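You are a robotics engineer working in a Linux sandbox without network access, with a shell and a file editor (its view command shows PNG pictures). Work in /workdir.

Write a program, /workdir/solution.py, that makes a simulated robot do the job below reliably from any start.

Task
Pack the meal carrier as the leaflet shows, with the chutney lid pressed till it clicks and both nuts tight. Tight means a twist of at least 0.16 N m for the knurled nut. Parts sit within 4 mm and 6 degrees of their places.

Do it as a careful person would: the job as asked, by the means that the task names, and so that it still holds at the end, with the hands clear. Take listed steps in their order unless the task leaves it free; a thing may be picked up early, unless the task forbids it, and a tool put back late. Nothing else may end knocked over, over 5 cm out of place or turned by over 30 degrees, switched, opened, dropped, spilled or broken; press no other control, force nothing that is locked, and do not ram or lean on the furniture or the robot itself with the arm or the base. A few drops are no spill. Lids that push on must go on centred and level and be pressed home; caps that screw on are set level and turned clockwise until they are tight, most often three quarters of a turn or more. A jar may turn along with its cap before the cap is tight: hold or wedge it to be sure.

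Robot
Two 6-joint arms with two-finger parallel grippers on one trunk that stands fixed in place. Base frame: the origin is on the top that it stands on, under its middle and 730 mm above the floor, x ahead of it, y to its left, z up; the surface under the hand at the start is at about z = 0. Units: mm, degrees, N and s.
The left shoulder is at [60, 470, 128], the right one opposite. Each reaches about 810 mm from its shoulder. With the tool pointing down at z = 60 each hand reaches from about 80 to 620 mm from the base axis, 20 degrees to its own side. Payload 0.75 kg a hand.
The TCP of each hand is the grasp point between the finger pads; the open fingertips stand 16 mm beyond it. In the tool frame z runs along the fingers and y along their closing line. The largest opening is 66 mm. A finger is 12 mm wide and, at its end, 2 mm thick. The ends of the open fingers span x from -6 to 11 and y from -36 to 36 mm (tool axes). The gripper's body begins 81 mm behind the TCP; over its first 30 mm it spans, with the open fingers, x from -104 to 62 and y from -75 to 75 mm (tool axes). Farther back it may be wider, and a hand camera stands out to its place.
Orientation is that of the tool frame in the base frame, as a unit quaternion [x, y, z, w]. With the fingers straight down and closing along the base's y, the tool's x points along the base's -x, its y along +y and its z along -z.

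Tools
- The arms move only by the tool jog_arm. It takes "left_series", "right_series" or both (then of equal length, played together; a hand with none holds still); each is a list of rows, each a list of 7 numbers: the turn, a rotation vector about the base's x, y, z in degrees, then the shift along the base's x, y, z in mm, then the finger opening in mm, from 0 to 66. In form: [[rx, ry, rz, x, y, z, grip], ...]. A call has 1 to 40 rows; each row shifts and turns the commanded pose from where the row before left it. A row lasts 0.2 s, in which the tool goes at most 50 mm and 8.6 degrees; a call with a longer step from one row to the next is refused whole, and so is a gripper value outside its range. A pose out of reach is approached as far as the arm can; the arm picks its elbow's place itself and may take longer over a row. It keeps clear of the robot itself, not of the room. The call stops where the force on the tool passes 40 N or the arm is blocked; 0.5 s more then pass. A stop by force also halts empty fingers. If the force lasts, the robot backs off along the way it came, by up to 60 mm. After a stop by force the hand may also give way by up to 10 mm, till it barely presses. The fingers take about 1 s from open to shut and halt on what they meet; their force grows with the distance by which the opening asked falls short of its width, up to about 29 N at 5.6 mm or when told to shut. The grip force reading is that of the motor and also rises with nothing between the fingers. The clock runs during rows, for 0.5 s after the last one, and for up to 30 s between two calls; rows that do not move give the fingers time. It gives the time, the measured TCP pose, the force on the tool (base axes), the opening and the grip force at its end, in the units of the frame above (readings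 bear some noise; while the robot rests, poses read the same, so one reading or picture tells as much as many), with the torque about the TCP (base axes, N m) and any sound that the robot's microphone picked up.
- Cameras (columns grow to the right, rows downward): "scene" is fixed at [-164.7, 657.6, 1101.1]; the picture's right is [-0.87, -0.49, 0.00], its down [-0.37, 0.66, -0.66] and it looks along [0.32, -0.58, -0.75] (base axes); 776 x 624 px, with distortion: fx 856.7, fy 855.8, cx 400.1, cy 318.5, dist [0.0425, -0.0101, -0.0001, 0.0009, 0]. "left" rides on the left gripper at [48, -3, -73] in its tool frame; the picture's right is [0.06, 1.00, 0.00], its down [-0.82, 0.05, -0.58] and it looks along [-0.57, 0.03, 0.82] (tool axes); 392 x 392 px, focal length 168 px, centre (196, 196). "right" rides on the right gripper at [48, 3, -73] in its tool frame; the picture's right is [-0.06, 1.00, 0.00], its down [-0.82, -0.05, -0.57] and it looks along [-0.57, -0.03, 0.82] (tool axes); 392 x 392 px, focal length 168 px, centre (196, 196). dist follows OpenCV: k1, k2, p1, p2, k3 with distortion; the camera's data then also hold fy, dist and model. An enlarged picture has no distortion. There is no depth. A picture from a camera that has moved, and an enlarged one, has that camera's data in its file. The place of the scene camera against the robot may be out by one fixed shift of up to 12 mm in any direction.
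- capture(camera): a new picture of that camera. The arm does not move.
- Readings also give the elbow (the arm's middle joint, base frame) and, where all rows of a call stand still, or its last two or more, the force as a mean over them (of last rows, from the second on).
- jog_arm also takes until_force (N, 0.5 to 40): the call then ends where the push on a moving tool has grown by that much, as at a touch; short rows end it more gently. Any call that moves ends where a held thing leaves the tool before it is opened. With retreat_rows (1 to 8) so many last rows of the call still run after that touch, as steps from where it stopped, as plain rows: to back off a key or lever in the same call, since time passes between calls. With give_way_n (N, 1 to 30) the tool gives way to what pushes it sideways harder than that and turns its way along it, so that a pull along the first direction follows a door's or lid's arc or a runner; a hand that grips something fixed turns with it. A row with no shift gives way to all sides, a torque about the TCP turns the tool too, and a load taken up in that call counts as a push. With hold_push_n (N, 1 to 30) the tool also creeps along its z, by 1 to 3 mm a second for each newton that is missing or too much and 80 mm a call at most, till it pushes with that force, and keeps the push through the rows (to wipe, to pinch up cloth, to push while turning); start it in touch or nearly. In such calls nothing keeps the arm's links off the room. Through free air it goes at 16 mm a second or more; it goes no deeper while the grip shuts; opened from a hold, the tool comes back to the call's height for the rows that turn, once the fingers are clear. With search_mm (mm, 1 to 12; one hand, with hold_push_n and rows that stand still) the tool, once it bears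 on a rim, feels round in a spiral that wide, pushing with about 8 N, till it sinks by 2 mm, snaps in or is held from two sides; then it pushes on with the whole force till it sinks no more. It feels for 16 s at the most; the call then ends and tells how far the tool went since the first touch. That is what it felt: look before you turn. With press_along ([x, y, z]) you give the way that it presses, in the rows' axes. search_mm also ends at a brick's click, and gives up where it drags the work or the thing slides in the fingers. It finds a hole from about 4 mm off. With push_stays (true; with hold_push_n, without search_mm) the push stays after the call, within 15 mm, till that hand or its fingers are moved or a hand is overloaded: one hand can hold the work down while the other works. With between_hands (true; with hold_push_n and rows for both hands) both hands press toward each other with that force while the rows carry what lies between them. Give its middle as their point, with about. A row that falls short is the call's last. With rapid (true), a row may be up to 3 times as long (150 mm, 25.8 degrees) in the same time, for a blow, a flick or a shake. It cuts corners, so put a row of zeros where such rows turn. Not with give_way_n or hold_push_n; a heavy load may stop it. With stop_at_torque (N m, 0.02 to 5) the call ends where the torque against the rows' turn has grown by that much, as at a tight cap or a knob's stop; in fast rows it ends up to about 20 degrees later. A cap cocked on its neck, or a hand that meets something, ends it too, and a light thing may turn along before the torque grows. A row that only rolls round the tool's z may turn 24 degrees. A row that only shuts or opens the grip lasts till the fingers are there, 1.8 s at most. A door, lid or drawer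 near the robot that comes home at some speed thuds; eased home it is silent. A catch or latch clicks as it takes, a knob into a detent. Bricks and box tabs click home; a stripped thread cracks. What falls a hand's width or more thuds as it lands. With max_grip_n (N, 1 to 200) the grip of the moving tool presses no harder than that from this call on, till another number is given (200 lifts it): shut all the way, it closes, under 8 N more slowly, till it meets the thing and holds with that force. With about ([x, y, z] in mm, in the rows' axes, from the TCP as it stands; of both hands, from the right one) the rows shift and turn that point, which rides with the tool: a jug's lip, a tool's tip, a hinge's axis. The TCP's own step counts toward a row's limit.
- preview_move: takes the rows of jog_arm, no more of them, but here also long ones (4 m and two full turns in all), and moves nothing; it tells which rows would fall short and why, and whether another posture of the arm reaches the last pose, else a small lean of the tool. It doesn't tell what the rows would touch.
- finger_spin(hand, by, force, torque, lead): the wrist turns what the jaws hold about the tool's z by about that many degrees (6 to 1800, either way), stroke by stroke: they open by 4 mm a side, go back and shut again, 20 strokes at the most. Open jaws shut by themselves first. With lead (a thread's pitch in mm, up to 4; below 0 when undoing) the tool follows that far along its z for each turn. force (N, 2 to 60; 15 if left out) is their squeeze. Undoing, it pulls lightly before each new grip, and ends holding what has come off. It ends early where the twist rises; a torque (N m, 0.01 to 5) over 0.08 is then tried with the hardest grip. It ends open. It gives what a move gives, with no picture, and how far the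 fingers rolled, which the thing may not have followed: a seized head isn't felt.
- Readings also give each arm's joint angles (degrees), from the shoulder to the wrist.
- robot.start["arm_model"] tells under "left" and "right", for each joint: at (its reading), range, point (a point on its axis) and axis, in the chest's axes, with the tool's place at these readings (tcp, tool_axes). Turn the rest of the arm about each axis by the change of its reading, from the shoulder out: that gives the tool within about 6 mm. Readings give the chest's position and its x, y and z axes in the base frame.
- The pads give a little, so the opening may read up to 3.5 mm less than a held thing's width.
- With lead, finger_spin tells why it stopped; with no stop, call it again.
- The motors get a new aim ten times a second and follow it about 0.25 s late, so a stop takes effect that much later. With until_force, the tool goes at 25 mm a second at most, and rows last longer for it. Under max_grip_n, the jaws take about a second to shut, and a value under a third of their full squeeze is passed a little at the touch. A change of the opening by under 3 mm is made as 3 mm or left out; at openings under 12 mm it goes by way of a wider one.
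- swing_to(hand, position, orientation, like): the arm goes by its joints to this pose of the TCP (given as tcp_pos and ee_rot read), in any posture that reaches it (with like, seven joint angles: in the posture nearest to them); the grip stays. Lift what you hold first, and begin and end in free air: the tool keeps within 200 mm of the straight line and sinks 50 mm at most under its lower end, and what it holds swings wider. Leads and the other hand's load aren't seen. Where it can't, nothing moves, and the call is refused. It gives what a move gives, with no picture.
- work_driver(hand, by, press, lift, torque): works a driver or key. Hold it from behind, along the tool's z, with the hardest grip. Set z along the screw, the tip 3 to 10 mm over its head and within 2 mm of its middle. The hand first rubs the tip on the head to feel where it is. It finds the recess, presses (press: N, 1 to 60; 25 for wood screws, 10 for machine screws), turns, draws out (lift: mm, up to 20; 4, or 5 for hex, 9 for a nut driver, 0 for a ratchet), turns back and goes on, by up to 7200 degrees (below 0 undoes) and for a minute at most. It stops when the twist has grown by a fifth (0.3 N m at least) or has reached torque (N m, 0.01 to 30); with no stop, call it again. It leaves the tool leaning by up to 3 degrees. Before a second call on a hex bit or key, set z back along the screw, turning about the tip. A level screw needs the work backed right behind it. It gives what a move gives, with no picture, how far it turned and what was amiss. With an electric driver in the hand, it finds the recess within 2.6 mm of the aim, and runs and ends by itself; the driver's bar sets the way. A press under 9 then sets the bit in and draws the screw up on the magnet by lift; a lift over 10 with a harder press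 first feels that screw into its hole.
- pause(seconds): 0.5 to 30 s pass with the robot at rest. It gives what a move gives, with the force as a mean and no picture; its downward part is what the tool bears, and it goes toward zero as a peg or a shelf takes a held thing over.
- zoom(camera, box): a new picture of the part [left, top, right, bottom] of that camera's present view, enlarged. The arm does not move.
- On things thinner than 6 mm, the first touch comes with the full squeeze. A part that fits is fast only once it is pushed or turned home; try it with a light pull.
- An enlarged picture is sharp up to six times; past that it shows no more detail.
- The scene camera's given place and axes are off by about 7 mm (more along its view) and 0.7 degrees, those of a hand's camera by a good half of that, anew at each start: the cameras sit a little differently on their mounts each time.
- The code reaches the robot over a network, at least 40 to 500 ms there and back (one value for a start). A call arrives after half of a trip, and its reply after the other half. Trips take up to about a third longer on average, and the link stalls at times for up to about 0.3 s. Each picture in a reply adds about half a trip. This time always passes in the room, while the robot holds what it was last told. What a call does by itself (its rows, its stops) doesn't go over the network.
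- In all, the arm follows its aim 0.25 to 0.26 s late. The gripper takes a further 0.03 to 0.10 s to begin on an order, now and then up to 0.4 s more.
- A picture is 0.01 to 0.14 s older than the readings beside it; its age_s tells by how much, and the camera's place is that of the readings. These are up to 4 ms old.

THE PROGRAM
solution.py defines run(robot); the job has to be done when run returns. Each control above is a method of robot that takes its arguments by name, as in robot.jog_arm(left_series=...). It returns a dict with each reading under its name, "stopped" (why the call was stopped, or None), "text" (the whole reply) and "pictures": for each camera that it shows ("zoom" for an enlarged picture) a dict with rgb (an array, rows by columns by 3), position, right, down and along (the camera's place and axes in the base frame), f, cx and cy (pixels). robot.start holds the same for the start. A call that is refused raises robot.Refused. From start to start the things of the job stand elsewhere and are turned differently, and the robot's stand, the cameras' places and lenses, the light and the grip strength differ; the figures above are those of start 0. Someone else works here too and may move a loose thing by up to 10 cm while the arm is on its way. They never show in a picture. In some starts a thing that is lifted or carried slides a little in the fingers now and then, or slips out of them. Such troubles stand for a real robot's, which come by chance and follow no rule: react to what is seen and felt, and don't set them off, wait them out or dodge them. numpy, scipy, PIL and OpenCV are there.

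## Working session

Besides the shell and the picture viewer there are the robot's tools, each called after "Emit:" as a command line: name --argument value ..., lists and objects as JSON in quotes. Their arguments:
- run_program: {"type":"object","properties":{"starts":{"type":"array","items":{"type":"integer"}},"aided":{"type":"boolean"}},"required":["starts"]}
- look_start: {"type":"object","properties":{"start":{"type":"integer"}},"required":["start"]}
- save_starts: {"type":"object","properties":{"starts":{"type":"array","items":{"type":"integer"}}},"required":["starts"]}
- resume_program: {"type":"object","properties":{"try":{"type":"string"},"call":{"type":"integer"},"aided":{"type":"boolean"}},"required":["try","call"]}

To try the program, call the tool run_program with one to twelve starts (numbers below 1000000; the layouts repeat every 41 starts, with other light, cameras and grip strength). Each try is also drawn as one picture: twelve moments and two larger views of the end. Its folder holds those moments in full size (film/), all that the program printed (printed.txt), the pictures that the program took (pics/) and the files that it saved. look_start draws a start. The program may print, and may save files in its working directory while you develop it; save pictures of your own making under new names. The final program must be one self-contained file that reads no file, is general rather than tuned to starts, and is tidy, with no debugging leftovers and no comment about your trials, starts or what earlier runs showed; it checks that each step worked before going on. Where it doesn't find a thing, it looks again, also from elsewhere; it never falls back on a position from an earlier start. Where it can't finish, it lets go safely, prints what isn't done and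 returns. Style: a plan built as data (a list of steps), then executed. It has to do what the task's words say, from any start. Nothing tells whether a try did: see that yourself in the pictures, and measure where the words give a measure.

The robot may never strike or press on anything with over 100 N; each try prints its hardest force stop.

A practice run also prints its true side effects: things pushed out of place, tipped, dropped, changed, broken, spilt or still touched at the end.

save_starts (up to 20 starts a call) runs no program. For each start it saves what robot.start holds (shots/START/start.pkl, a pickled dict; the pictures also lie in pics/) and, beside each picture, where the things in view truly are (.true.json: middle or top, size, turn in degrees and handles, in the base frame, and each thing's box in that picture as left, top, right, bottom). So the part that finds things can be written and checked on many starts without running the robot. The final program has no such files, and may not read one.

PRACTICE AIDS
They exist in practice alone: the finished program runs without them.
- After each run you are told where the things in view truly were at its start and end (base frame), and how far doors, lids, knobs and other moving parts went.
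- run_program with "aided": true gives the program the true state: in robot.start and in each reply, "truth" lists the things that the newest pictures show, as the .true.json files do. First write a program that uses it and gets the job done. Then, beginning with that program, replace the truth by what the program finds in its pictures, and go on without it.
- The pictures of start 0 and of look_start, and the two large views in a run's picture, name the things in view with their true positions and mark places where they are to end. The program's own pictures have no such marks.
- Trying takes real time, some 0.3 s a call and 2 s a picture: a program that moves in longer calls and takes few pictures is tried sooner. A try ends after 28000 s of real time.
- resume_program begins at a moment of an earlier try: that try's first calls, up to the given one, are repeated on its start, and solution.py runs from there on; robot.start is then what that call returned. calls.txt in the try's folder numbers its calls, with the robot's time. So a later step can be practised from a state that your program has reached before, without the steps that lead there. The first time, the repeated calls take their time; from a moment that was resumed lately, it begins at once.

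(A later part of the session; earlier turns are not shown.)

```bash
cd /workdir && cat src/00_head.py src/10_geometry.py src/20_parts.py src/50_plan.py
```

```text
"""Packs the meal carrier: three tins, chutney pot and lid, carrier lid, handle, two nuts and the spoon.

The parts are found and measured by fitting the edges of their models to the pictures of the hands' cameras. While
one hand puts a part on, the other one watches from across the carrier. PLAN lists the steps; Packer carries them out.
"""

import copy
from contextlib import suppress
from typing import NamedTuple

import cv2
import numpy as np
from scipy.ndimage import gaussian_filter1d
from scipy.optimize import least_squares
from scipy.spatial.transform import Rotation

# ---------------------------------------------------------------- geometry

X, Y, Z = np.eye(3)
inv = np.linalg.inv
norm = np.linalg.norm


def pose(rotation=np.eye(3), place=(0, 0, 0)):
    T = np.eye(4)
    T[:3, :3], T[:3, 3] = rotation, place
    return T


def shift(x=0.0, y=0.0, z=0.0):
    return pose(place=(x, y, z))


def turn(axis, degrees):
    axis = np.asarray(axis, float)
    return pose(Rotation.from_rotvec(axis / norm(axis) * np.radians(degrees)).as_matrix())


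def upright(place, yaw):
    return shift(*place) @ turn(Z, yaw)


def apply(T, points):
    return np.asarray(points, float) @ T[:3, :3].T + T[:3, 3]


def twist(vector, origin):
    """The motion that turns by vector[:3] (radians) about origin and shifts by vector[3:]."""
    R = Rotation.from_rotvec(vector[:3]).as_matrix()
    return pose(R, origin - R @ origin + vector[3:])


def difference(goal, now):
    """The turn (radians) and the shift of the origin that lead from one pose to another."""
    return np.r_[Rotation.from_matrix(goal[:3, :3] @ now[:3, :3].T).as_rotvec(), goal[:3, 3] - now[:3, 3]]


def blend(a, b, share):
    return twist(share * difference(b, a), a[:3, 3]) @ a


def yaw_of(T):
    return np.degrees(np.arctan2(T[1, 0], T[0, 0]))


def tilt_of(T):
    return np.degrees(np.arccos(np.clip(T[2, 2], -1, 1)))


def wrap(degrees, period=360):
    return (degrees + period / 2) % period - period / 2


class Prism:
    """An upright solid: a disc or ring at a, or a bar from a to b, between two heights."""

    def __init__(self, a, radius, low, high, b=None, bore=0, holes=(), square=False, rims=(1, 1), drawn=True,
                 place=np.eye(4)):
        self.a = np.array(a, float)
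        span = np.zeros(2) if b is None else np.array(b, float) - self.a
        self.length = norm(span)
        self.along = span / self.length if self.length else np.array([1.0, 0.0])
        self.across = np.array([-self.along[1], self.along[0]])
        self.radius, self.low, self.high, self.bore = radius, low, high, bore
        self.holes, self.square, self.rims, self.drawn = holes, square, rims, drawn
        self.place, self.unplace = place, inv(place)

    def edges(self, eye, step):
        """Points on the edges and outlines seen from eye, each with its tangent and outward normal."""
        eye, found = apply(self.unplace, eye), [np.zeros((0, 9))]

        def arc(centre, radius, z, start, sweep, outward=1):
            n = int(max(5 * sweep / np.pi, sweep * radius / step))
            t = start + (np.arange(n) + 0.5) / n * sweep
            out = np.c_[np.cos(t), np.sin(t), 0 * t]
            found.append(np.c_[np.r_[centre, z] + radius * out, np.cross(Z, out), outward * out])

        def line(p, q, out):
            n = max(2, int(norm(q - p) / step))
            t = (np.arange(n)[:, None] + 0.5) / n
            found.append(np.c_[p + t * (q - p), np.tile(np.r_[(q - p) / norm(q - p), out, 0], (n, 1))])

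        b, side = self.a + self.length * self.along, self.radius * self.across
        heading = np.arctan2(self.along[1], self.along[0])
        for z in [z for z, rim in zip((self.low, self.high), self.rims) if rim and self.drawn]:
            for sign, end in ((1, b), (-1, self.a)):
                if self.length:
                    line(np.r_[self.a + sign * side, z], np.r_[b + sign * side, z], sign * self.across)
                if self.square:
                    line(np.r_[end + side, z], np.r_[end - side, z], sign * self.along)
                else:
                    arc(end, self.radius, z, heading - sign * np.pi / 2, np.pi)
            for centre, radius in [*self.holes, *([(self.a, self.bore)] if self.bore else [])]:
                arc(centre, radius, z, 0, 2 * np.pi, -1)
        sight = eye[:2] - self.a
        if self.drawn and not self.length and norm(sight) > self.radius:
            for sign in (1, -1):
                t = np.arctan2(sight[1], sight[0]) + sign * np.arccos(self.radius / norm(sight))
                out = np.array([np.cos(t), np.sin(t)])
                foot = self.a + self.radius * out
                line(np.r_[foot, self.low], np.r_[foot, self.high], out)
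        found, R = np.vstack(found), self.place[:3, :3]
        return np.c_[apply(self.place, found[:, :3]), found[:, 3:6] @ R.T, found[:, 6:] @ R.T]

    def covers(self, xy, margin=0.0):
        u, w = (xy - self.a) @ self.along, (xy - self.a) @ self.across
        if self.square:
            return (abs(w) < self.radius - margin) & (u > margin) & (u < self.length - margin)
        r = np.hypot(w, u - np.clip(u, 0, self.length))
        inside = (r < self.radius - margin) & ((r > self.bore + margin) | (self.bore == 0))
        for centre, radius in self.holes:
            inside &= norm(xy - centre, axis=-1) > radius + margin
        return inside

    def contains(self, points):
        p = apply(self.unplace, points)
        return self.covers(p[:, :2]) & (p[:, 2] > self.low - 0.01) & (p[:, 2] < self.high + 0.01)

    def hides(self, points, eye, margin=0.15):
        p = apply(self.unplace, points)
        ray = apply(self.unplace, eye) - p
        rise = np.where(abs(ray[:, 2]) < 1e-9, 1e-9, ray[:, 2])
        cuts = np.clip([(self.low + margin - p[:, 2]) / rise, (self.high - margin - p[:, 2]) / rise], 0, 1)
        enter, leave = cuts.min(0), cuts.max(0)
        start, way = p[:, :2] + enter[:, None] * ray[:, :2], (leave - enter)[:, None] * ray[:, :2]
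        if self.length:
            hit = self.covers(start + np.linspace(0, 1, 7)[:, None, None] * way, margin).any(0)
        else:
            k = np.clip(((self.a - start) * way).sum(1) / np.maximum((way * way).sum(1), 1e-9), 0, 1)
            nearest = norm(start + k[:, None] * way - self.a, axis=1)
            farthest = np.maximum(norm(start - self.a, axis=1), norm(start + way - self.a, axis=1))
            hit = (nearest < self.radius - margin) & ((farthest > self.bore + margin) | (self.bore == 0))
        return hit & (leave > enter)


# ---------------------------------------------------------------- the parts
# Each part has its origin under its middle and its x axis along the line of the two rods.

SPAN, ROD_TOP, PLATE, TUBE_TOP = 72.0, 168.0, 5.0, 45.0
TIN_RADIUS, TIN_HEIGHT, EAR = 52.5, 42.0, 30.0
CAP_TOP, TRAY_FLOOR = 14.1, 4.0
MIDDLE = (0, 0)
RODS = ((-SPAN, 0), (SPAN, 0))
TUBE = (0, -72.0)
BOWL = shift(z=105) @ turn(X, -90) @ np.diag([1, 22 / 15, 1, 1])


def ears(low, root):
    return [Prism((np.sign(rod[0]) * root, 0), 11, low, low + 3, b=rod, holes=[(rod, 4.45)]) for rod in RODS]


def tin(filling):
    return [Prism(MIDDLE, TIN_RADIUS, 2.5, TIN_HEIGHT, bore=48.9), *ears(EAR, 60.6),
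            Prism(MIDDLE, 50, 0, filling, drawn=False)]


SHAPES = {
    "frame": [Prism(MIDDLE, 55.8, 0, PLATE), Prism(RODS[0], 11, 0, PLATE, b=RODS[1]),
              Prism(MIDDLE, 11, 0, PLATE, b=(0, -83), square=True), Prism(TUBE, 8.5, PLATE, TUBE_TOP, bore=6.6),
              *[Prism(rod, 3, PLATE, ROD_TOP - 0.5, rims=(0, 1)) for rod in RODS]],
    "rice tin": tin(25),
    "lentil tin": tin(25),
    "date tin": tin(3) + [Prism(MIDDLE, 22.5, 3, 14.5, bore=19.5, rims=(0, 1))],
    "chutney pot": [Prism(MIDDLE, 18.5, 2.3, 26, bore=15.85), Prism(MIDDLE, 17, 0, 19, drawn=False)],
    "chutney lid": [Prism(MIDDLE, 18, 5, CAP_TOP), Prism(MIDDLE, 13.8, 0, 5, rims=(1, 0), drawn=False)],
    "carrier lid": [Prism(MIDDLE, 51.9, 0, 3), Prism(MIDDLE, 22, 3, 14.9), *ears(0, 45)],
    "handle": [Prism(RODS[0], 11, 0, 5, b=RODS[1], holes=[(rod, 4.5) for rod in RODS]),
               Prism(MIDDLE, 6.9, -24, 24, place=shift(z=40) @ turn(Y, 90)),
               *[Prism((x, 0), 2.9, 5, 32, rims=(0, 0)) for x in (-31.2, 31.2)]],
    "nut": [Prism(MIDDLE, 13.65, 4, 15, bore=3.25), Prism(MIDDLE, 8, 0, 4, bore=3.25, rims=(1, 0), drawn=False)],
    "spoon": [Prism(MIDDLE, 4, 3, 84, rims=(1, 0)), Prism(MIDDLE, 15, -2.7, -1.4, place=BOWL),
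              Prism(MIDDLE, 8.4, 2.4, 2.6, rims=(0, 1), place=BOWL)],
    "spoon stand": [Prism(MIDDLE, 9, 0, 30, bore=4.8)],
}


class Fall(NamedTuple):
    """A way in which a part may lie after it has slipped from the fingers."""
    kind: str
    pose: np.ndarray  # over the spot where it lies
    roll: float  # how far to turn it back, so that it settles nearer to upright when it is let go


FALLS = {
    "lying handle": Fall("handle", shift(0, 39.7, 11.5) @ turn(X, 96.5), 68),
    "lying spoon": Fall("spoon", shift(0, 64, 4) @ turn(X, 90) @ turn(Z, 180), 0),
    "nut on edge": Fall("nut", shift(0, 9.5, 13.6) @ turn(X, 90), 65),
    "upturned nut": Fall("nut", shift(z=15) @ turn(X, 180), 80),
    "chutney lid on edge": Fall("chutney lid", shift(0, 9.5, 18) @ turn(X, 90), 65),
    "upturned chutney lid": Fall("chutney lid", shift(z=CAP_TOP) @ turn(X, 180), 80),
}


def moved(shape, motion, drawn=False):
    twin = copy.copy(shape)
    twin.place, twin.unplace, twin.drawn = motion @ shape.place, inv(motion @ shape.place), shape.drawn or drawn
    return twin


SHAPES.update({kind: [moved(shape, fall.pose, True) for shape in SHAPES[fall.kind]] for kind, fall in FALLS.items()})


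class Part:
    def __init__(self, name, place=None, kind=None):
        self.name, self.pose = name, place
        self.upright_kind = "nut" if name.endswith("nut") else name
        self.become(kind or self.upright_kind)

    def become(self, kind):
        self.kind, self.shapes = kind, SHAPES[kind]

    def at(self, place):
        twin = copy.copy(self)
        twin.pose = place
        return twin

    def edges(self, eye, step):
        """The part's edge points and tangents in the base frame, less those inside the part itself."""
        found = np.vstack([shape.edges(apply(inv(self.pose), eye), step) for shape in self.shapes])
        for shape in self.shapes:
            found = found[~shape.contains(found[:, :3] + 0.6 * found[:, 6:])]
        return apply(self.pose, found[:, :3]), found[:, 3:6] @ self.pose[:3, :3].T

    def outline(self):
        """Points all over the part."""
        return self.edges(apply(self.pose, (300, 0, 300)), 6)[0]

    def hides(self, points, eye):
        back = inv(self.pose)
        points, eye = apply(back, points), apply(back, eye)
        return np.any([shape.hides(points, eye) for shape in self.shapes], axis=0)

    def covers(self, points, margin):
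        """Which points lie under or over the part, or within margin of that."""
        return np.any([shape.covers(apply(inv(self.pose), points)[:, :2], -margin) for shape in self.shapes], axis=0)


def merged(parts):
    """Parts in the carrier's frame, as one."""
    whole = Part("frame")
    whole.shapes = [moved(shape, part.pose) for part in parts for shape in part.shapes]
    return whole


# ---------------------------------------------------------------- the plan

class Handling(NamedTuple):
    """How a kind of part is held."""
    grips: list  # tool poses in the part's frame
    turns: tuple  # turns about its z that leave it looking the same
    gap: float  # the opening on the way in
    width: float  # the opening that holds it
    force: float


class Step(NamedTuple):
    action: str
    side: str
    part: str = ""
    seat: tuple = (0, 0, 0)  # the part's place in the carrier's frame
    turns: tuple = (0, 180)  # the ways round it may go in
    entry: float = 0.0  # its height when it meets the rods, ring, pot or tube
    play: float = 1.0  # how well it has to be lined up by then
    aim: float = -3.0  # how far over its seat the hand aims when it sets the part down
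    carry: float = ROD_TOP + 14  # its height on the way


def pinch(point, yaw=0.0, lean=0.0):
    """The tool pose that has the ends of the finger pads at point."""
    return hand(point, yaw, lean) @ shift(x=-3, z=-12)


def leaning(grips):
    """The same pinches, with the hand leaning out of the way of something tall."""
    return [pinch(apply(grip, (3, 0, 12)), yaw_of(grip) + half, lean)
            for grip in grips for half in HALF for lean in (-38, 0, 42)]


HALF, ROUND = (0, 180), tuple(range(0, 360, 30))
BY_THE_WALL = Handling([pinch((0, 50.7, 34), yaw) for yaw in HALF], HALF, 22, 3, 200)
HANDLING = {
    "frame": Handling([pinch((*TUBE, 26), yaw) for yaw in HALF], (0,), 45, 18, 200),
    "rice tin": BY_THE_WALL,
    "lentil tin": BY_THE_WALL,
    "date tin": BY_THE_WALL,
    "chutney pot": Handling([pinch((0, 0, 19.5), 0, 20)], ROUND, 56, 35.8, 15),
    "chutney lid": Handling([pinch((0, 0, 11.5), 0, 20)], ROUND, 56, 35, 15),
    "carrier lid": Handling([pinch((0, 0, 9.5), 90)], HALF, 64, 42.5, 200),
    "handle": Handling([pinch((0, 0, 35))], HALF, 40, 12, 200),
    "nut": Handling([hand((0, 0, 20))], ROUND, 50, 27.2, 20),
    "spoon": Handling([pinch((0, 0, 113), yaw) for yaw in HALF], (0,), 30, 5.3, 200),
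    "lying handle": Handling([shift(z=7) @ turn(X, 12) @ pinch((0, 0, -1), yaw) for yaw in HALF], (0,), 26, 12.5, 200),
    "lying spoon": Handling([pinch((0, y, 4), yaw) for y in (0, 40) for yaw in (-90, 90)], (0,), 22, 6.5, 200),
    "nut on edge": Handling([pinch((0, 0, 12), 90, 30)], (0,), 46, 27.2, 20),
    "upturned nut": Handling([pinch((0, 0, 8), 90, 44)], ROUND, 46, 27.2, 20),
    "chutney lid on edge": Handling([pinch((0, 0, 16), 90, 30)], (0,), 54, 35, 15),
    "upturned chutney lid": Handling([pinch((0, 0, 7.5), 90, 44)], ROUND, 54, 35, 15),
}
SLANTED = pinch((0, 0, 6), -90, -38)  # the grip that lets the hand stand a lying spoon up

PLAN = [
    Step("survey", "left"),
    Step("survey", "right"),
    Step("set out", "right", "frame", carry=25),
    Step("put on", "left", "rice tin", (0, 0, PLATE), entry=ROD_TOP - EAR),
    Step("put on", "right", "lentil tin", (0, 0, PLATE + TIN_HEIGHT), entry=ROD_TOP - EAR),
    Step("put on", "left", "date tin", (0, 0, PLATE + 2 * TIN_HEIGHT), entry=ROD_TOP - EAR),
    Step("put on", "left", "chutney pot", (0, 0, 93), (90,), entry=103.5),
    Step("put on", "left", "chutney lid", (0, 0, 115), (90,), entry=119, aim=-5),
    Step("press", "right", "chutney lid", (0, 0, 115)),
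    Step("put on", "right", "carrier lid", (0, 0, 131), entry=ROD_TOP),
    Step("put on", "right", "handle", (0, 0, 147), entry=ROD_TOP),
    Step("put on", "right", "first nut", (*RODS[0], 159), entry=ROD_TOP, play=0.7),
    Step("screw down", "right", "first nut", (*RODS[0], 152)),
    Step("put on", "right", "second nut", (*RODS[1], 159), entry=ROD_TOP, play=0.7),
    Step("screw down", "right", "second nut", (*RODS[1], 152)),
    Step("put on", "left", "spoon", (*TUBE, PLATE), (0,), entry=TUBE_TOP, play=1.8, aim=6, carry=60),
]

ON_TRAYS = {
    "left": ["rice tin", "date tin", "chutney pot", "chutney lid", "spoon"],
    "right": ["lentil tin", "carrier lid", "handle", "first nut", "second nut", "frame"],
}
SURVEY = {
    "left": [hand((300, 235, 270)), hand((210, 265, 200), -20, 25), hand((330, 175, 220), 80),
             hand((340, 275, 220), -95, 15)],
    "right": [hand((300, -305, 270)), hand((210, -335, 200), 20, 25), hand((330, -245, 220), -80),
              hand((340, -345, 220), 95, 15)],
}
THREADED = (*EARED, "handle")
LANDMARKS = (*EARED, *DISCS)  # kinds that one picture shows surely
ATTEMPTS = 6
TOUCHING = 0.7  # the crowding at which a grip is ruled out
IN_SIGHT = 115.0  # from this height on, the stack does not hide a part from the other hand's camera
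TIGHT = 0.25  # N m as read: the 0.16 that are asked for, the wrist's friction and a margin
CLEAR = 230.0  # from this height on, the fingers clear everything on the table
```

```bash
cd /workdir && cat src/40_arm.py
```

```text
# ---------------------------------------------------------------- the arms

DOWN = pose(np.diag([-1.0, 1.0, -1.0]))
OPEN = 66.0
WRIST = [3, 4, 5]


def hand(place, yaw=0.0, lean=0.0):
    """A tool pose: the camera looks toward yaw, and the fingers point that way by lean from straight down."""
    return upright(place, yaw) @ turn(Y, -lean) @ DOWN


def backed(tool, mm):
    """The tool pose moved straight up or, where it leans far over, back along its fingers."""
    return tool @ shift(z=-mm) if tilt_of(tool) < 153 else shift(z=mm) @ tool


class Trouble(Exception):
    """A step did not work out."""


class Lost(Trouble):
    """A part is not where it was expected."""


class Cramped(Trouble):
    """The gripper has no room to take a part."""


class Arm:
    """One arm, moved in true poses: its joints' reading errors are calibrated and their friction is made up for."""

    JOINTS = [0, 1, 3, 4, 5, 6]
    FRICTION = np.radians([0.2, 0.95, 0.45, 0.13, 0.2, 0.2])

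    def __init__(self, robot, side):
        self.robot, self.side, self.sign = robot, side, 1 if side == "left" else -1
        model, chest = robot.start["arm_model"][side], np.array(robot.start["chest position"])
        self.zero = np.radians(model["at"])[self.JOINTS]
        self.pivots, self.axes = np.array(model["point"])[self.JOINTS] + chest, np.array(model["axis"])[self.JOINTS]
        self.axes /= norm(self.axes, axis=1)[:, None]
        self.tool = pose(Rotation.from_matrix(np.transpose(model["tool_axes"])).as_matrix(), model["tcp"] + chest)
        self.offsets, self.slack = np.zeros(6), np.zeros(6)
        self.opening, self.command = OPEN, Rotation.from_matrix(DOWN[:3, :3])
        self.heard, self.knocks = "", 0
        self.carrier = None  # where the carrier stands, as this arm last saw it
        self.held = self.hold = self.source = None  # the held part, its pose in the tool's frame, where it was taken
        self.take(robot.start)
        picture = robot.start["pictures"][side]
        self.focal, self.pixels = picture["f"], len(picture["rgb"])
        self.mount = self.seen_mount = inv(self.pose) @ camera_pose(picture)

    def forward(self, angles):
        """The tool's pose at these joint angles, and how each joint turns and shifts it."""
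        T, axes, pivots = np.eye(4), [], []
        for axis, pivot, angle in zip(self.axes, self.pivots, angles - self.zero):
            axes.append(T[:3, :3] @ axis)
            pivots.append(apply(T, pivot))
            T = T @ twist(np.r_[axis * angle, 0, 0, 0], pivot)
        T = T @ self.tool
        return T, np.r_[np.transpose(axes), np.cross(axes, T[:3, 3] - pivots).T]

    def solve(self, goal, angles):
        """The joint angles near the given ones that bring the tool to goal, or as near as they can."""
        scale = np.r_[300, 300, 300, 1, 1, 1]
        for _ in range(60):
            now, rates = self.forward(angles)
            rates = rates * scale[:, None]
            step = np.linalg.solve(rates.T @ rates + 25 * np.eye(6), rates.T @ (scale * difference(goal, now)))
            angles = angles + step * min(1, 0.3 / max(abs(step).max(), 1e-9))
            if abs(step).max() < 1e-5:
                break
        return angles

    def bearings(self, goal):
        """The direction from the shoulder to goal, and how far the hand is turned from it (degrees)."""
        arm = goal[:2, 3] - self.pivots[0, :2]
        heading = np.degrees(np.arctan2(arm[1], arm[0]))
        return heading, wrap(yaw_of(goal) + 180 - heading)

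    def strain(self, goal):
        """Below 1 where the arm reaches goal, elbow up, with room to spare in every joint."""
        heading, roll = self.bearings(goal)
        angles = self.solve(goal, np.radians([-self.sign * heading, 10, 70, 0, 90, self.sign * roll]))
        miss = norm(difference(goal, self.forward(angles)[0])[3:])
        shoulder, elbow, _, pitch, roll = np.degrees(angles[1:])
        return max(miss, 28 / max(elbow, 1), elbow / 168, shoulder / 64, -shoulder / 95, pitch / 118, abs(roll) / 160)

    def effort(self, goal):
        """A cost by which to choose among goals."""
        strain = self.strain(goal)
        return strain + 10 * max(0, strain - 1) + abs(self.bearings(goal)[1]) / 1000

    def eased(self, goal):
        """The goal, with the tool leaning away from the shoulder as far as it takes to reach it."""
        axis = turn(Z, self.bearings(goal)[0])[:3, 1]
        options = [twist(np.r_[-np.radians(lean) * axis, 0, 0, 0], goal[:3, 3]) @ goal for lean in range(0, 61, 10)]
        return min(options, key=lambda option: max(self.strain(option), 0.95))

    def take(self, reply):
        self.reply, self.width = reply, reply[self.side + "_gripper_width"]
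        self.heard += "".join(line for line in reply["text"].splitlines() if line.startswith("heard"))
        read = pose(Rotation.from_quat(reply[self.side + "_ee_rot"]).as_matrix(), reply[self.side + "_tcp_pos"])
        self.angles = self.solve(read, np.radians(reply[self.side + "_joint angles"])[self.JOINTS])
        return reply

    @property
    def pose(self):
        return self.forward(self.angles + self.offsets)[0]

    def jog(self, rows, **options):
        """Plays the rows and keeps track of the commanded orientation; tells why it stopped early, if it did."""
        series = [[*map(float, row), float(self.opening)] for row in rows]
        self.take(self.robot.jog_arm(**{self.side + "_series": series}, **options))
        for row in series:
            self.command = Rotation.from_rotvec(row[:3], degrees=True) * self.command
        if self.reply["stopped"]:
            self.command = Rotation.from_quat(self.reply[self.side + "_ee_rot"])
        if self.reply["stopped"] or "hold_push_n" in options:
            self.slack = np.zeros(6)
        return self.reply["stopped"]

    def renew_command(self):
        """Commands the present pose afresh, so that the commanded orientation is known exactly."""
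        place, facing, angles = (self.reply[f"{self.side}_{key}"] for key in ("tcp_pos", "ee_rot", "joint angles"))
        with suppress(self.robot.Refused):
            self.take(self.robot.swing_to(hand=self.side, position=place, orientation=facing, like=angles))
            self.command, self.slack = Rotation.from_quat(facing), np.zeros(6)

    def roll(self, degrees, pace=23.0, **options):
        """Lets the fingers reach their opening, then turns the wrist alone, clockwise as seen from behind."""
        count = int(abs(degrees) / pace) + 1
        row = np.r_[self.command.apply(Z) * degrees / count, 0, 0, 0]
        return self.jog([np.zeros(6)] + [row] * count, **options)

    def roll_to(self, yaw, pace=23.0, **options):
        return self.roll(wrap(yaw_of(self.pose) + 180 - yaw), pace, **options)

    def path(self, goals, pace):
        """Poses along straight lines through the goals, gently started and stopped, the wrist within its range."""
        now = self.pose
        for goal in goals:
            swing = sum(self.bearings(goal)) - sum(self.bearings(now))
            unswung = goal @ turn(goal[2, :3], -swing)
            step = difference(unswung, now)
            degrees = np.degrees(norm(step[:3])) + abs(swing)
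            count = int(1.5 * max(norm(step[3:]) / pace, degrees / min(7.0, pace / 3))) + 1
            for time in np.arange(1, count + 1) / count:
                share = time * time * (3 - 2 * time)
                point = blend(now, unswung, share)
                yield point @ turn(point[2, :3], share * swing)
            now = goal

    def follow(self, waypoints, friction=FRICTION):
        """Plays a path of joint angles. Each joint's command leads by its friction while it moves, then lets up."""
        start, angles, lead, commands = self.angles, self.angles, self.slack, [self.angles + self.slack]
        for ahead in waypoints:
            angles, lead = ahead, np.clip(lead + 3.5 * (ahead - angles), -friction, friction)
            commands.append(angles + lead)
        rows, poses = [], [self.forward(command)[0] for command in [*commands, commands[-1], angles]]
        for before, after in zip(poses, poses[1:]):
            step = difference(after, before) * np.r_[[180 / np.pi] * 3, 1, 1, 1]
            pieces = int(max(norm(step[:3]) / 8.5, norm(step[3:]) / 49)) + 1
            rows += [step / pieces] * pieces
        for first in range(0, len(rows), 40):
            if self.jog(rows[first:first + 40]):
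                self.knocks += "force" in self.reply["stopped"]
                raise Trouble(f"the {self.side} arm was stopped ({self.reply['stopped']})")
        slid = abs(self.angles - start) > 0.3 * self.FRICTION
        self.slack = np.clip(np.where(slid, 0.5, 1) * (angles - self.angles), -self.FRICTION, self.FRICTION)

    def go(self, *goals, pace=35.0):
        """Takes the tool through the goals, at this many mm a row at the most."""
        waypoints = [self.angles]
        for point in self.path(goals, pace):
            waypoints.append(self.solve(point, waypoints[-1] + self.offsets) - self.offsets)
        self.follow(waypoints[1:])

    def miss(self, goal, spot):
        """How far the tool is turned from goal about the vertical (as mm at the rods), and a spot of it shifted."""
        return np.r_[SPAN * difference(goal, self.pose)[2], apply(goal, spot) - apply(self.pose, spot)]

    def trim(self, goal, spot, joints, friction):
        """A fine move of a few joints alone, which takes away as many terms of the miss; the tool may lean for it."""
        now, rates = self.forward(self.angles + self.offsets)
        rates = np.r_[SPAN * rates[2:3], rates[3:] + np.cross(rates[:3].T, now[:3, :3] @ spot).T][:len(joints), joints]
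        miss, step = self.miss(goal, spot)[:len(joints)], np.zeros(6)
        step[joints] = np.linalg.solve(rates.T @ rates + 50 * np.eye(len(joints)), rates.T @ miss)
        self.follow(np.linspace(self.angles, self.angles + step, int(norm(miss) / 2) + 2)[1:], friction)
        return step

    def reach(self, goal, pace, within, spot=(0, 0, 0)):
        """Goes to goal, then trims till a spot of the tool rests that near (mm) to its place."""
        for _ in range(3):
            miss = difference(goal, self.pose)
            if norm(miss[3:]) > 5 or norm(miss[:2]) > np.radians(1.5) or abs(miss[2]) > np.radians(8):
                self.go(goal, pace=pace)
        friction = 0.8 * self.FRICTION
        for attempt in range(7):
            miss = self.miss(goal, spot)
            level = abs(miss[3]) < 2 or attempt > 2
            if level and norm(miss[:3]) < within:
                break
            step = self.trim(goal, spot, WRIST if level else [1, *WRIST], friction)
            if norm(self.miss(goal, spot) - miss) < 0.3 * norm(miss[:3] if level else miss):
                if level and norm(miss[:3]) > 4:  # too much for friction: something is in the way
                    return self.follow([self.angles - step])
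                friction = np.minimum(1.4 * friction, 2.5 * self.FRICTION)

    def sink(self, goal, pace):
        """Goes straight down to the height of goal, keeping what was trimmed."""
        self.go(shift(z=goal[2, 3] - self.pose[2, 3]) @ self.pose, pace=pace)

    def touch_down(self, height):
        """Sets what the hand holds on the table, which is expected when the tool is at this height."""
        for _ in range(2):
            gap = self.pose[2, 3] - height
            if gap > 3:
                self.jog([np.r_[0, 0, 0, -2.5 * Z]] * min(int(gap / 2.5) + 5, 40), until_force=12)

    def back_off(self, mm):
        self.go(backed(self.pose, mm), pace=10)

    def placing(self, seat, height):
        """The tool pose that has the held part at this height over a seat of the carrier."""
        return self.carrier @ shift(z=height - seat[2, 3]) @ seat @ inv(self.hold)

    def torque(self):
        """The torque on the resting tool about the vertical, as a mean of several readings."""
        readings = [self.reply[self.side + "_ft_torque"][2]]
        for _ in range(2):
            self.jog([np.zeros(6)] * 2)
            readings.append(self.reply[self.side + "_ft_torque"][2])
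        return np.mean(readings)

    def grip(self, opening, force=200):
        self.opening = opening
        self.jog([np.zeros(6)] * 2, max_grip_n=force)

    def picture(self, box=None):
        reply = self.robot.zoom(camera=self.side, box=box) if box else self.robot.capture(camera=self.side)
        return reply["pictures"]["zoom" if box else self.side]

    def view(self, picture, angles):
        """The view in a picture that the hand's camera took at these joint angles."""
        tool = self.forward(angles + self.offsets)[0]
        view = View(picture, tool @ self.mount, angles)
        Fingers(self.width, tool).mask(view)
        return view

    def look(self, points=None, margin=20):
        """A view from the hand's camera; with points, enlarged to the part of the picture that holds them."""
        box = None
        if points is not None:
            local, size = apply(inv(self.pose @ self.mount), points), self.pixels
            pixels = np.clip(local[:, :2] / np.maximum(local[:, 2:], 1) * self.focal + size / 2, 0, size)
            margins = 2 * margin * self.focal / np.median(norm(local, axis=1))
            side = int(np.clip(np.ptp(pixels, axis=0).max() + margins, size / 4, size))
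            corner = np.clip((pixels.min(0) + pixels.max(0) - side) / 2, 0, size - side).astype(int).tolist()
            box = [*corner, corner[0] + side, corner[1] + side] if side < 0.85 * size else None
        return self.view(self.picture(box), self.angles)

    def calibrate(self, views, parts):
        """Finds the joints' offsets and the camera's mount from views that were fitted to the parts."""
        spread = np.r_[np.radians([0.5, 0.6, 0.6, 1.5, 1.5, 4, 0.2, 0.2, 0.2]), 0.7, 0.5, 0.7, np.radians(10), 40, 40]
        noise = np.r_[np.radians([0.2] * 3), 1, 1, 1]
        middle = np.mean([part.pose[:3, 3] for part in parts], axis=0)

        def unpack(state):
            x = state * spread
            mount = twist(x[6:12], self.seen_mount[:3, 3]) @ self.seen_mount
            return x[:6], mount, twist(np.r_[0, 0, x[12:], 0], middle)

        def misses(state):
            offsets, mount, motion = unpack(state)
            each = np.ravel([difference(motion @ view.pose, self.forward(view.angles + offsets)[0] @ mount) / noise
                             for view in views])
            return np.r_[2 * np.arcsinh(each / 2), state]

        self.offsets, self.mount, motion = unpack(least_squares(misses, np.zeros(len(spread)), x_scale=1.0).x)
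        for body in [*views, *parts]:
            body.pose = motion @ body.pose
```

```bash
cd /workdir && sed -n 1,270p src/60_job.py
```

```text
# ---------------------------------------------------------------- the job

def outline(parts):
    return np.vstack([part.outline() for part in parts])


def raised(T, height):
    """The pose lifted to at least this height."""
    return shift(z=max(0, height - T[2, 3])) @ T


def gripper_points(gap):
    """Points on the lower faces of the gripper, in the tool's frame."""
    fingers = [(x, side * (gap / 2 + y), z) for side in (1, -1)
               for z, front, back, thick in ((16, -2, 9, 2), (0, -7, 12, 8), (-15, -13, 15, 14), (-30, -18, 18, 20))
               for x in (front, back) for y in (0, thick)]
    rail = [(x, y, -62) for x in (-20, 20) for y in range(-75, 76, 15)]
    camera = [(x, y, -59) for x in (34, 62) for y in (-15, 15)]
    return np.array(fingers + rail + camera + [(x, y, -81) for x in range(-104, 63, 15) for y in (-35, 0, 35)])


def crowding(tool, gap, obstacles):
    """From 0, where the gripper has room round it and on its way down, to 1, where it would touch an obstacle."""
    gaps = apply(tool, gripper_points(gap))[:, None] - obstacles
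    gaps[..., 2] = np.maximum(gaps[..., 2], 0)
    return max(0, 1 - norm(gaps, axis=2).min(initial=15) / 15)


def levelled(carrier):
    """The carrier's pose without its apparent tilt, true at the height of its lid."""
    return upright(apply(carrier, 130 * Z) - 130 * Z, yaw_of(carrier))


def guides(part):
    """The points of a part that have to meet their places: its two holes, or else its foot."""
    return np.array([(*rod, EAR * ("tin" in part.kind)) for rod in RODS] if part.kind in THREADED else [(0, 0, 0)])


def offset(part, seat):
    """How far the part's guides lie to the side of their places."""
    return norm((apply(part.pose, guides(part)) - apply(seat, guides(part)))[:, :2], axis=1).max()


def seated(part, step):
    """Whether the part, in the carrier's frame, sits in its place."""
    askance = abs(wrap(yaw_of(part.pose), 180)) if part.kind in THREADED else 0
    return norm(part.pose[:3, 3] - step.seat) < 3.8 and max(tilt_of(part.pose), askance) < 5.5


class Packer:
    def __init__(self, robot):
        self.robot = robot
        self.arms = {side: Arm(robot, side) for side in ("left", "right")}
        self.loose = {"left": {}, "right": {}}  # parts by name, in the base frame as each arm sees it
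        self.packed = {}  # parts by name, in the carrier's frame
        self.bench = {}  # a spot on each tray that is free once its two largest parts are packed
        self.stand = None  # the spoon's stand on the left tray

    def other(self, arm):
        return self.arms["left" if arm.side == "right" else "right"]

    # -- seeing

    def neighbours(self, arm, part):
        """The other parts, in the base frame as this arm sees it."""
        return [each for each in self.loose[arm.side].values() if each is not part] + \
               [each.at(arm.carrier @ each.pose) for name, each in self.packed.items() if name != part.name]

    def locate(self, arm, part):
        """Corrects a loose part's pose from a close look; tells whether it is there."""
        before, group, fallen = part.pose, with_stand(part), part.kind in FALLS
        view, others = arm.look(part.outline()), self.neighbours(arm, part)
        freedoms = [Freedom(group, part.pose[:3, 3], (0.3, 0.3, 4), (4, 4, 0 if fallen else 1.5))]
        if part.kind == "spoon":
            freedoms.append(Freedom([part], apply(part.pose, 15 * Z), (1, 1, 0)))
        if fitted([view], group, freedoms, others).quality() < SEEN - 0.1 * fallen:
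            part.pose = before
            return False
        find_ears([view], part, others)
        if tilt_of(part.pose) < 1 and part.kind != "spoon":
            part.pose = upright(part.pose[:3, 3], yaw_of(part.pose))
        return True

    def inspect(self, arm, part, place, kinds):
        """Looks closely, from two sides, whether the part is near this place and which way up it lies."""
        views, others = [], self.neighbours(arm, part)
        for aside in (0, 100):
            spot = shift(y=aside * arm.sign) @ raised(place, CLEAR)
            self.travel(arm, arm.eased(hand(spot[:3, 3], arm.bearings(spot)[0])))
            views.append(arm.look(around(place, 50, 50)))
        guesses = [Part(part.name, kind=kind) for kind in kinds]
        scores = [evidence(views, guess, place, others) for guess in guesses]
        if max(scores) < CONVINCING:
            return False
        best = guesses[np.argmax(scores)]
        part.become(best.kind)
        part.pose = raised(best.pose, TRAY_FLOOR / 2) if best.kind in FALLS else best.pose
        find_ears(views[:1], part, others)
        return True

    def seek(self, arm, part):
        """Looks for a part that is not where it was, upright or fallen, from there and from elsewhere."""
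        arm.opening, views, others = OPEN, [], self.neighbours(arm, part)
        kinds = [part.upright_kind] + [kind for kind, fall in FALLS.items() if fall.kind == part.upright_kind]
        for post in [arm.eased(raised(arm.pose, CLEAR)), *SURVEY[arm.side]]:
            self.travel(arm, post)
            views.append(arm.look())
            for guess in [Part(part.name, kind=kind) for kind in kinds]:
                least = FAINT if guess.kind in THREADED else LIKELY
                if detect(views[-2:], guess, others, arm.sign, least) and self.inspect(arm, part, guess.pose, kinds):
                    return
        raise Trouble(f"the {part.name} was not found")

    def seek_carrier(self, arm):
        """Looks for the carrier round its last place, with an arm that is at its post."""
        stack, old = merged(self.packed.values()), levelled(arm.carrier)
        if search([arm.look()], stack, around(old, 120), [], yaw_of(old) + np.arange(-36, 37, 12)):
            for each in self.arms.values():
                each.carrier = stack.pose @ inv(old) @ each.carrier
            self.travel(arm, self.post(arm))

    def watch(self, arm, part):
        """Measures with both hands' cameras where the carrier stands; gives the part as it lies in its frame."""
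        stack, both = [each for name, each in self.packed.items() if name != part.name], (self.other(arm), arm)
        seen = part.at(inv(arm.carrier) @ (arm.pose @ arm.hold if arm.held else part.pose))
        views = [each.look(apply(each.carrier, outline([*stack, seen])), 12) for each in both]
        for each, view in zip(both, views):
            view.pose = inv(levelled(each.carrier)) @ view.pose
        tool, pads = views[1].pose @ inv(arm.mount), None
        Fingers(arm.width, tool).mask(views[0])
        if arm.held:
            seen.pose, pads = tool @ arm.hold, apply(tool, 12 * Z)
        hidden = arm.held and part.kind == "spoon" and seen.pose[2, 3] < IN_SIGHT - 25
        fit = measure(*views, stack, seen, pads, 0.6 if hidden else 2)
        if fit.quality(view=views[0]) < 0.4:
            self.seek_carrier(both[0])
            raise Trouble("the carrier is not where it was")
        for each, view in zip(both, views):
            each.carrier = each.pose @ each.mount @ inv(view.pose)
        if fit.quality(seen) < 0.4:
            raise Lost(f"the {part.name} is not where it was expected")
        part.pose = arm.carrier @ seen.pose
        if arm.held:
            arm.hold = inv(arm.pose) @ part.pose
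        return seen

    # -- moving about

    def post(self, arm):
        """Where an idle hand watches the carrier from."""
        x, y = (225, -40) if arm.carrier is None else arm.carrier[:2, 3]
        return arm.eased(hand((x, y + 160 * arm.sign, 270), -90 * arm.sign, 40))

    def travel(self, arm, goal):
        """Takes the empty hand to goal, over the top of everything."""
        if norm(difference(goal, arm.pose)[3:5]) < 25:
            return arm.go(goal)
        arm.go(*[arm.eased(raised(end, CLEAR)) for end in (arm.pose, goal) if end[2, 3] < CLEAR - 10], goal)

    def withdraw(self, arm, rise=25):
        """Draws the hand off the carrier and takes it to its post."""
        if arm.pose[2, 3] < CLEAR:
            arm.back_off(rise)
        arm.opening = OPEN
        self.travel(arm, self.post(arm))

    def obstacles(self, arm, part):
        """Points on all that the gripper has to keep clear of when it takes the part."""
        return outline(self.neighbours(arm, part) + [self.stand] * (part.kind != "spoon" and arm.side == "left"))

    def choose_grip(self, arm, part, seats, grips):
        """The grip with the most room, for the joints and round the gripper, both here and at one of the seats."""
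        way, obstacles, options = HANDLING[part.kind], self.obstacles(arm, part), []
        for grip in grips:
            at_seat = min(arm.effort(seat @ grip) for seat in seats)
            for place in [part.pose @ each for each in turned(way.turns)]:
                crowded = crowding(place @ grip, way.gap, obstacles)
                if crowded < TOUCHING:
                    effort = max(arm.effort(place @ grip), arm.effort(backed(place @ grip, 60)))
                    options.append((effort + crowded + at_seat, place, grip))
        if not options:
            raise Cramped(f"there is no room to take the {part.name}")
        _, part.pose, grip = min(options, key=lambda option: option[0])
        return grip

    # -- handling

    def holds(self, arm, part):
        return abs(arm.width - HANDLING[part.kind].width) < (1.6 if "tin" in part.kind else 2.5)

    def approach(self, arm, part, grip):
        """Brings the open fingers round the part, looking on the way; tells whether it stayed in its place."""
        def goal(rise):
            return shift(z=hover) @ backed(part.pose @ grip, rise)

        hover = 9 * (part.kind in FALLS)  # the fingertips go down to the tray for these, and must not drag it
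        arm.opening = OPEN
        self.travel(arm, arm.eased(raised(backed(part.pose @ grip, 60), 200 if part.kind == "frame" else 150)))
        if not self.locate(arm, part):
            return False
        arm.opening = HANDLING[part.kind].gap
        for rise, pace, within, leeway in ((35, 20, 2, 8), (0, 10, 1.2, 4)):
            before = goal(rise)
            arm.reach(before, pace, within)
            if not self.locate(arm, part) or norm(difference(goal(rise), before)[3:]) > leeway:
                arm.back_off(45 - rise)
                return False
        arm.reach(goal(0), 10, 1.2)
        if hover:
            arm.sink(part.pose @ grip, 4)
        return True

    def pick(self, arm, part, seats, grips=None):
        """Grips the part so that it can go to one of the seats (base frame); tells whether it is held."""
        way = HANDLING[part.kind]
        if self.approach(arm, part, self.choose_grip(arm, part, seats, grips or way.grips)):
            arm.source, arm.hold = arm.pose, inv(arm.pose) @ part.pose
            arm.grip(0, way.force)
            if self.holds(arm, part):
                arm.held = part
                return True
            arm.grip(way.gap)
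            arm.back_off(45)
        return False

    def to_bench(self, arm, part, roll, grips=None):
        """Takes a part to the bench, rolling a fallen one back so that it settles when the fingers open."""
        tipped, obstacles = resting(part, turn(X, -roll)), self.obstacles(arm, part)
        if norm(obstacles[:, :2] - self.bench[arm.side][:2], axis=1).min() < 50:
            raise Trouble(f"there is no room to set the {part.name} down")
        ends = [upright(self.bench[arm.side], yaw) @ tipped for yaw in ROUND]
        if part.kind == "lying spoon":
            ends = sorted(ends, key=lambda end: max(arm.strain(backed(end @ SLANTED, mm)) for mm in (0, 60)))[:5]
        if arm.held or self.pick(arm, part, ends, grips):
            goals = [end @ inv(arm.hold) for end in ends]
            goal = min(goals, key=lambda each: arm.effort(each) + crowding(each, OPEN, obstacles))
            arm.go(raised(arm.pose, 130), raised(goal, 130), shift(z=15) @ goal, pace=15)
            arm.reach(shift(z=1) @ goal, 5, 3)
            self.release(arm)
            arm.grip(min(arm.opening + 25, OPEN))
            arm.back_off(50)

    def stand_up(self, arm, spoon, seats):
        """Takes the spoon that lies on the bench so that the hand can hold it upright; tells whether it is held."""
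        fall = FALLS[spoon.kind]
        spoon.pose = upright((*spoon.pose[:2, 3], self.bench[arm.side][2]), yaw_of(spoon.pose))
        if not self.pick(arm, spoon, [seat @ inv(fall.pose) for seat in seats], [SLANTED]):
            return False
        arm.hold = arm.hold @ fall.pose
        spoon.become(fall.kind)
        return True

    def fetch(self, arm, part, seats):
        """Picks the part up for one of the seats; one that has fallen or is hard to get at goes by the bench."""
        for _ in range(6):
            fall = FALLS.get(part.kind)
            try:
                if not fall:
                    if arm.held or self.pick(arm, part, seats):
                        return
                elif arm.held or fall.kind != "spoon" or norm(part.pose[:3, 3] - self.bench[arm.side]) > 25:
                    self.to_bench(arm, part, fall.roll)
                elif self.stand_up(arm, part, seats):
                    return
            except Cramped:
                self.to_bench(arm, part, 0, leaning(HANDLING[part.kind].grips))
            self.seek(arm, part)
        raise Trouble(f"the {part.name} could not be picked up")

    def release(self, arm):
```

```bash
cd /workdir && sed -n 270,530p src/60_job.py
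```

```text
    def release(self, arm):
        """Opens the fingers just clear of the held part."""
        part, arm.held = arm.held, None
        arm.grip(HANDLING[part.kind].width + 9)

    def centre(self, arm, seat, height, within):
        """Brings the held part to this height, with its holes, or its foot, over their places."""
        arm.reach(arm.placing(seat, height), 8, within, apply(arm.hold, guides(arm.held).mean(0)))

    def line_up(self, arm, step, part):
        """Fetches the part and brings it just over its entry; gives the seat that it is to go to."""
        seats, over = [upright(step.seat, degrees) for degrees in step.turns], max(step.carry, IN_SIGHT)
        self.fetch(arm, part, [arm.carrier @ raised(seat, over) for seat in seats])
        seat = min(seats, key=lambda seat: arm.effort(arm.placing(seat, over)))
        height = arm.placing(seat, step.carry)[2, 3]
        arm.go(raised(arm.pose, min(arm.pose[2, 3] + 35, height)), pace=10)
        arm.go(raised(arm.pose, height), arm.placing(seat, over), pace=25)
        self.watch(arm, part)
        arm.go(arm.placing(seat, step.entry + 14), pace=15)
        for attempt in range(6):
            self.centre(arm, seat, step.entry + 5.5, 0.6 * step.play)
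            if offset(self.watch(arm, part), seat) < step.play * (1 + attempt / 8):
                return seat
        raise Trouble(f"the {part.name} could not be lined up")

    def lower(self, arm, seat, height, pace):
        """Slides the held part down to this height; where it catches, eases it back, centres it and tries again."""
        for _ in range(4):
            arm.sink(arm.placing(seat, height), pace)
            seen = self.watch(arm, arm.held).pose
            if seen[2, 3] < height + 5 and tilt_of(seen) < 4.5:
                return self.centre(arm, seat, seen[2, 3], 1.2)
            self.centre(arm, seat, seen[2, 3] + 6 + SPAN * np.radians(tilt_of(seen)), 0.6)
        raise Trouble(f"the {arm.held.name} caught on something")

    def accept(self, arm, step, part):
        """Takes the open hand away and looks whether the part sits in its place; if so, counts it as packed."""
        self.withdraw(arm)
        seen = self.watch(arm, part)
        if seated(seen, step):
            self.packed[step.part] = seen
            self.loose[arm.side].pop(step.part, None)
        return seated(seen, step)

    def wind(self, arm, yaw, strokes, pace, torque):
        """Turns a nut in strokes of 120 degrees from this yaw, with a light grip; tells whether it came up snug."""
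        for _ in range(strokes):
            arm.opening = 0
            snug = arm.roll_to(yaw - 120, pace, max_grip_n=12, stop_at_torque=torque)
            arm.opening = 36
            arm.roll_to(yaw, max_grip_n=200)
            if snug:
                return True
        return False

    def tighten(self, arm):
        """Turns a snug nut on in small steps with the hardest grip; gives the highest twist that was reached."""
        arm.grip(0)
        width, highest = arm.width, 0.0
        for _ in range(14):
            arm.roll(3)
            torque = arm.torque()
            highest = max(highest, torque)
            if torque > TIGHT or torque < highest - 0.06 or arm.width < width - 0.8:
                break
        arm.grip(36)
        return highest

    # -- the actions of the plan

    def survey(self, arm, step):
        """Finds the parts on the arm's side, and calibrates the arm on them."""
        def calibrate():
            found = [*parts.values()]
            freedoms = [Freedom([view], view.eye, 3, 6) for view in views] + [sliding([part], 5, 3) for part in found]
            Fit(views, found, freedoms).refine()
            arm.calibrate(views, found)

        shots, views, parts = [], [], self.loose[arm.side]
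        for post in SURVEY[arm.side]:
            arm.go(post)
            shots.append((arm.picture(), arm.angles))
        arm.mount = arm.seen_mount = find_mount([picture for picture, _ in shots], arm.seen_mount, arm.width)
        for picture, angles in shots:
            views.append(arm.view(picture, angles))
            if parts:
                fitted(views[-1:], [*parts.values()], [Freedom(views[-1:], arm.pose[:3, 3], 2.5, 5)])
            for part in [Part(name) for name in ON_TRAYS[arm.side] if name not in parts]:
                if part.kind in LANDMARKS and detect(views[-1:], part, [*parts.values()], arm.sign):
                    parts[part.name] = part
            if parts:
                calibrate()
        for name in ON_TRAYS[arm.side]:
            part = parts.get(name, Part(name))
            if not detect(views, part, self.neighbours(arm, part), arm.sign):
                self.seek(arm, part)
            parts[name] = part
        calibrate()
        self.bench[arm.side] = np.mean([parts[name].pose[:3, 3] for name in ON_TRAYS[arm.side][:2]], axis=0)
        if "spoon" in parts:
            self.stand = Part("spoon stand", parts["spoon"].pose)

    def set_out(self, arm, step):
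        """Stands the frame between the trays, where both hands reach all of it."""
        frame, other = self.loose[arm.side][step.part], self.other(arm)
        self.travel(other, SURVEY[other.side][0])
        low = 105 + max(part.pose[1, 3] for part in self.loose["right"].values() if part is not frame)
        high = min(part.pose[1, 3] for part in self.loose["left"].values()) - 138
        place = upright((225, np.clip(-40, low, high) if low < high else (low + high) / 2, 0), 180)
        self.fetch(arm, frame, [place])
        ends = [upright((*end[:2, 3], step.carry), yaw_of(end)) for end in (arm.pose @ arm.hold, place)]
        arm.go(*[blend(*ends, share) @ inv(arm.hold) for share in (0, 0.5, 1)], pace=20)
        arm.go(ends[1] @ inv(arm.hold), pace=10)
        arm.touch_down((place @ inv(arm.hold))[2, 3])
        frame.pose = upright((*(arm.pose @ arm.hold)[:2, 3], 0), yaw_of(arm.pose @ arm.hold))
        self.release(arm)
        self.withdraw(arm, 70)
        self.travel(other, self.post(other))
        for each in (arm, other):
            seen = frame.at(frame.pose)
            freedom = Freedom([seen], frame.pose[:3, 3], (0, 0, 2), (7, 7, 2))
            quality = fitted([each.look(seen.outline(), 30)], [seen], [freedom]).quality()
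            if quality < LIKELY or abs(wrap(yaw_of(seen.pose) - yaw_of(place))) > 12:
                raise Trouble("the frame does not stand where it was put")
            each.carrier = seen.pose
        self.packed[step.part] = frame.at(np.eye(4))
        del self.loose[arm.side][step.part]

    def put_on(self, arm, step):
        """Threads a part onto the rods, or sets it into its ring, pot or tube."""
        part = self.loose[arm.side][step.part]
        seat = self.line_up(arm, step, part)
        floor = step.seat[2] + max(step.aim, 0)
        inside = max(step.entry - 12, floor + 4)
        self.lower(arm, seat, inside, 5)
        for height in np.linspace(inside, floor + 4, int((inside - floor + 32) / 40) + 1)[1:]:
            self.lower(arm, seat, height, 8)
        arm.sink(arm.placing(seat, step.seat[2] + step.aim), 4)
        seen = self.watch(arm, part)
        if seen.pose[2, 3] > floor + 4:
            raise Trouble(f"the {part.name} did not go down to its place")
        self.release(arm)
        part.pose = shift(z=step.seat[2] - seen.pose[2, 3]) @ part.pose
        if not self.accept(arm, step, part):
            raise Trouble(f"the {part.name} does not sit in its place")

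    def press(self, arm, step):
        """Presses the lid home with the shut fingertips, harder each time till it has clicked."""
        lid = Part(step.part, arm.carrier @ self.packed[step.part].pose)

        def goal(rise):
            return hand(lid.pose[:3, 3] + (CAP_TOP + 16 + rise) * Z, yaw_of(arm.carrier)) @ shift(x=-3.5)

        arm.opening = 0
        self.travel(arm, goal(20))
        if not seated(self.watch(arm, lid), step):
            raise Trouble(f"the {step.part} does not sit on its pot")
        arm.reach(goal(3), 8, 1, (0, 0, 16))
        for force in (15, 22, 30):
            arm.jog([np.zeros(6)] * 10, hold_push_n=force)
            clicked = any("snap" in each.heard for each in self.arms.values())
            if clicked:
                break
        if not (self.accept(arm, step, lid) and (clicked or self.packed[step.part].pose[2, 3] < step.seat[2] + 0.8)):
            raise Trouble(f"the {step.part} did not click home")

    def screw_down(self, arm, step):
        """Runs a nut down its thread, slowly at the end, and tightens it against the measured twist."""
        nut = Part(step.part, arm.carrier @ self.packed[step.part].pose)

        def goal(yaw, rise=0):
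            return hand(nut.pose[:3, 3] + (19.5 + rise) * Z, yaw)

        yaw = min((yaw_of(arm.carrier) + 60 + half for half in HALF),
                  key=lambda start: max(arm.effort(goal(start)), arm.effort(goal(start - 120))))
        arm.renew_command()
        arm.opening = 40
        self.travel(arm, goal(yaw, 25))
        self.watch(arm, nut)
        arm.reach(goal(yaw, 14), 8, 1.5)
        snug, needed = False, TIGHT
        for _ in range(16):
            gap = self.watch(arm, nut).pose[2, 3] - step.seat[2]
            snug = snug and gap < 1.8
            arm.reach(goal(yaw) @ shift(x=-2.5 * snug), 5, 0.8, (0, 0, 10))
            if snug:
                torque, needed = self.tighten(arm), max(needed - 0.015, 0.2)
                if torque > needed and self.accept(arm, step, nut):
                    return
                snug = torque > 0.12
            elif gap > 1.6:
                snug = self.wind(arm, yaw, int(min((gap - 1.2) / 0.39, 6)), 23, 0.15)
            else:
                snug = self.wind(arm, yaw, 4, 6, 0.08)
        raise Trouble(f"the {step.part} did not get tight")

    # -- carrying out the plan

    def clear_hand(self, arm):
        """Opens fingers that hold nothing loose and lifts them off whatever they are at."""
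        if arm.held:
            arm.held.pose = arm.pose @ arm.hold
            self.release(arm)
        elif arm.opening == 0:
            arm.grip(min(arm.width + 9, OPEN))
        if arm.pose[2, 3] < CLEAR:
            arm.back_off(40)

    def recover(self, arm, step):
        """After a mishap, clears the hand and finds a part that it has lost; tells whether the step is done even so."""
        if arm.held and self.holds(arm, arm.held):
            return False
        self.clear_hand(arm)
        part = self.loose[arm.side].get(step.part)
        if part is None:
            return False
        last = inv(arm.carrier) @ part.pose if self.packed else None
        if self.packed and norm(last[:2, 3] - step.seat[:2]) < 25:
            for guess in (upright(step.seat, yaw_of(last)), last):
                part.pose = arm.carrier @ guess
                with suppress(Lost):
                    return self.accept(arm, step, part)
        self.seek(arm, part)
        return False

    def perform(self, step):
        """Does one step of the plan, trying again after a mishap; tells whether it is done."""
        arm, action = self.arms[step.side], getattr(self, step.action.replace(" ", "_"))
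        for attempt in range(ATTEMPTS):
            try:
                if not (attempt and self.recover(arm, step)):
                    action(arm, step)
                return True
            except (Trouble, self.robot.Refused) as error:
                print(f"{step.action} {step.part}: {error}")
            if arm.knocks > 2:
                break
        return False

    def let_go(self, step):
        """Puts back what the hand still holds, and takes the hand clear."""
        arm = self.arms[step.side]
        with suppress(Trouble, self.robot.Refused):
            if arm.held and self.holds(arm, arm.held):
                height = arm.source[2, 3] + step.carry
                arm.go(raised(arm.pose, height), raised(arm.source, height), arm.source, pace=15)
        with suppress(Trouble, self.robot.Refused):
            self.clear_hand(arm)


def run(robot):
    packer = Packer(robot)
    for index, step in enumerate(PLAN):
        if not packer.perform(step):
            packer.let_go(step)
            print("Not done:", "; ".join(f"{each.action} {each.part}" for each in PLAN[index:]))
            return
    print("The meal carrier is packed.")
```

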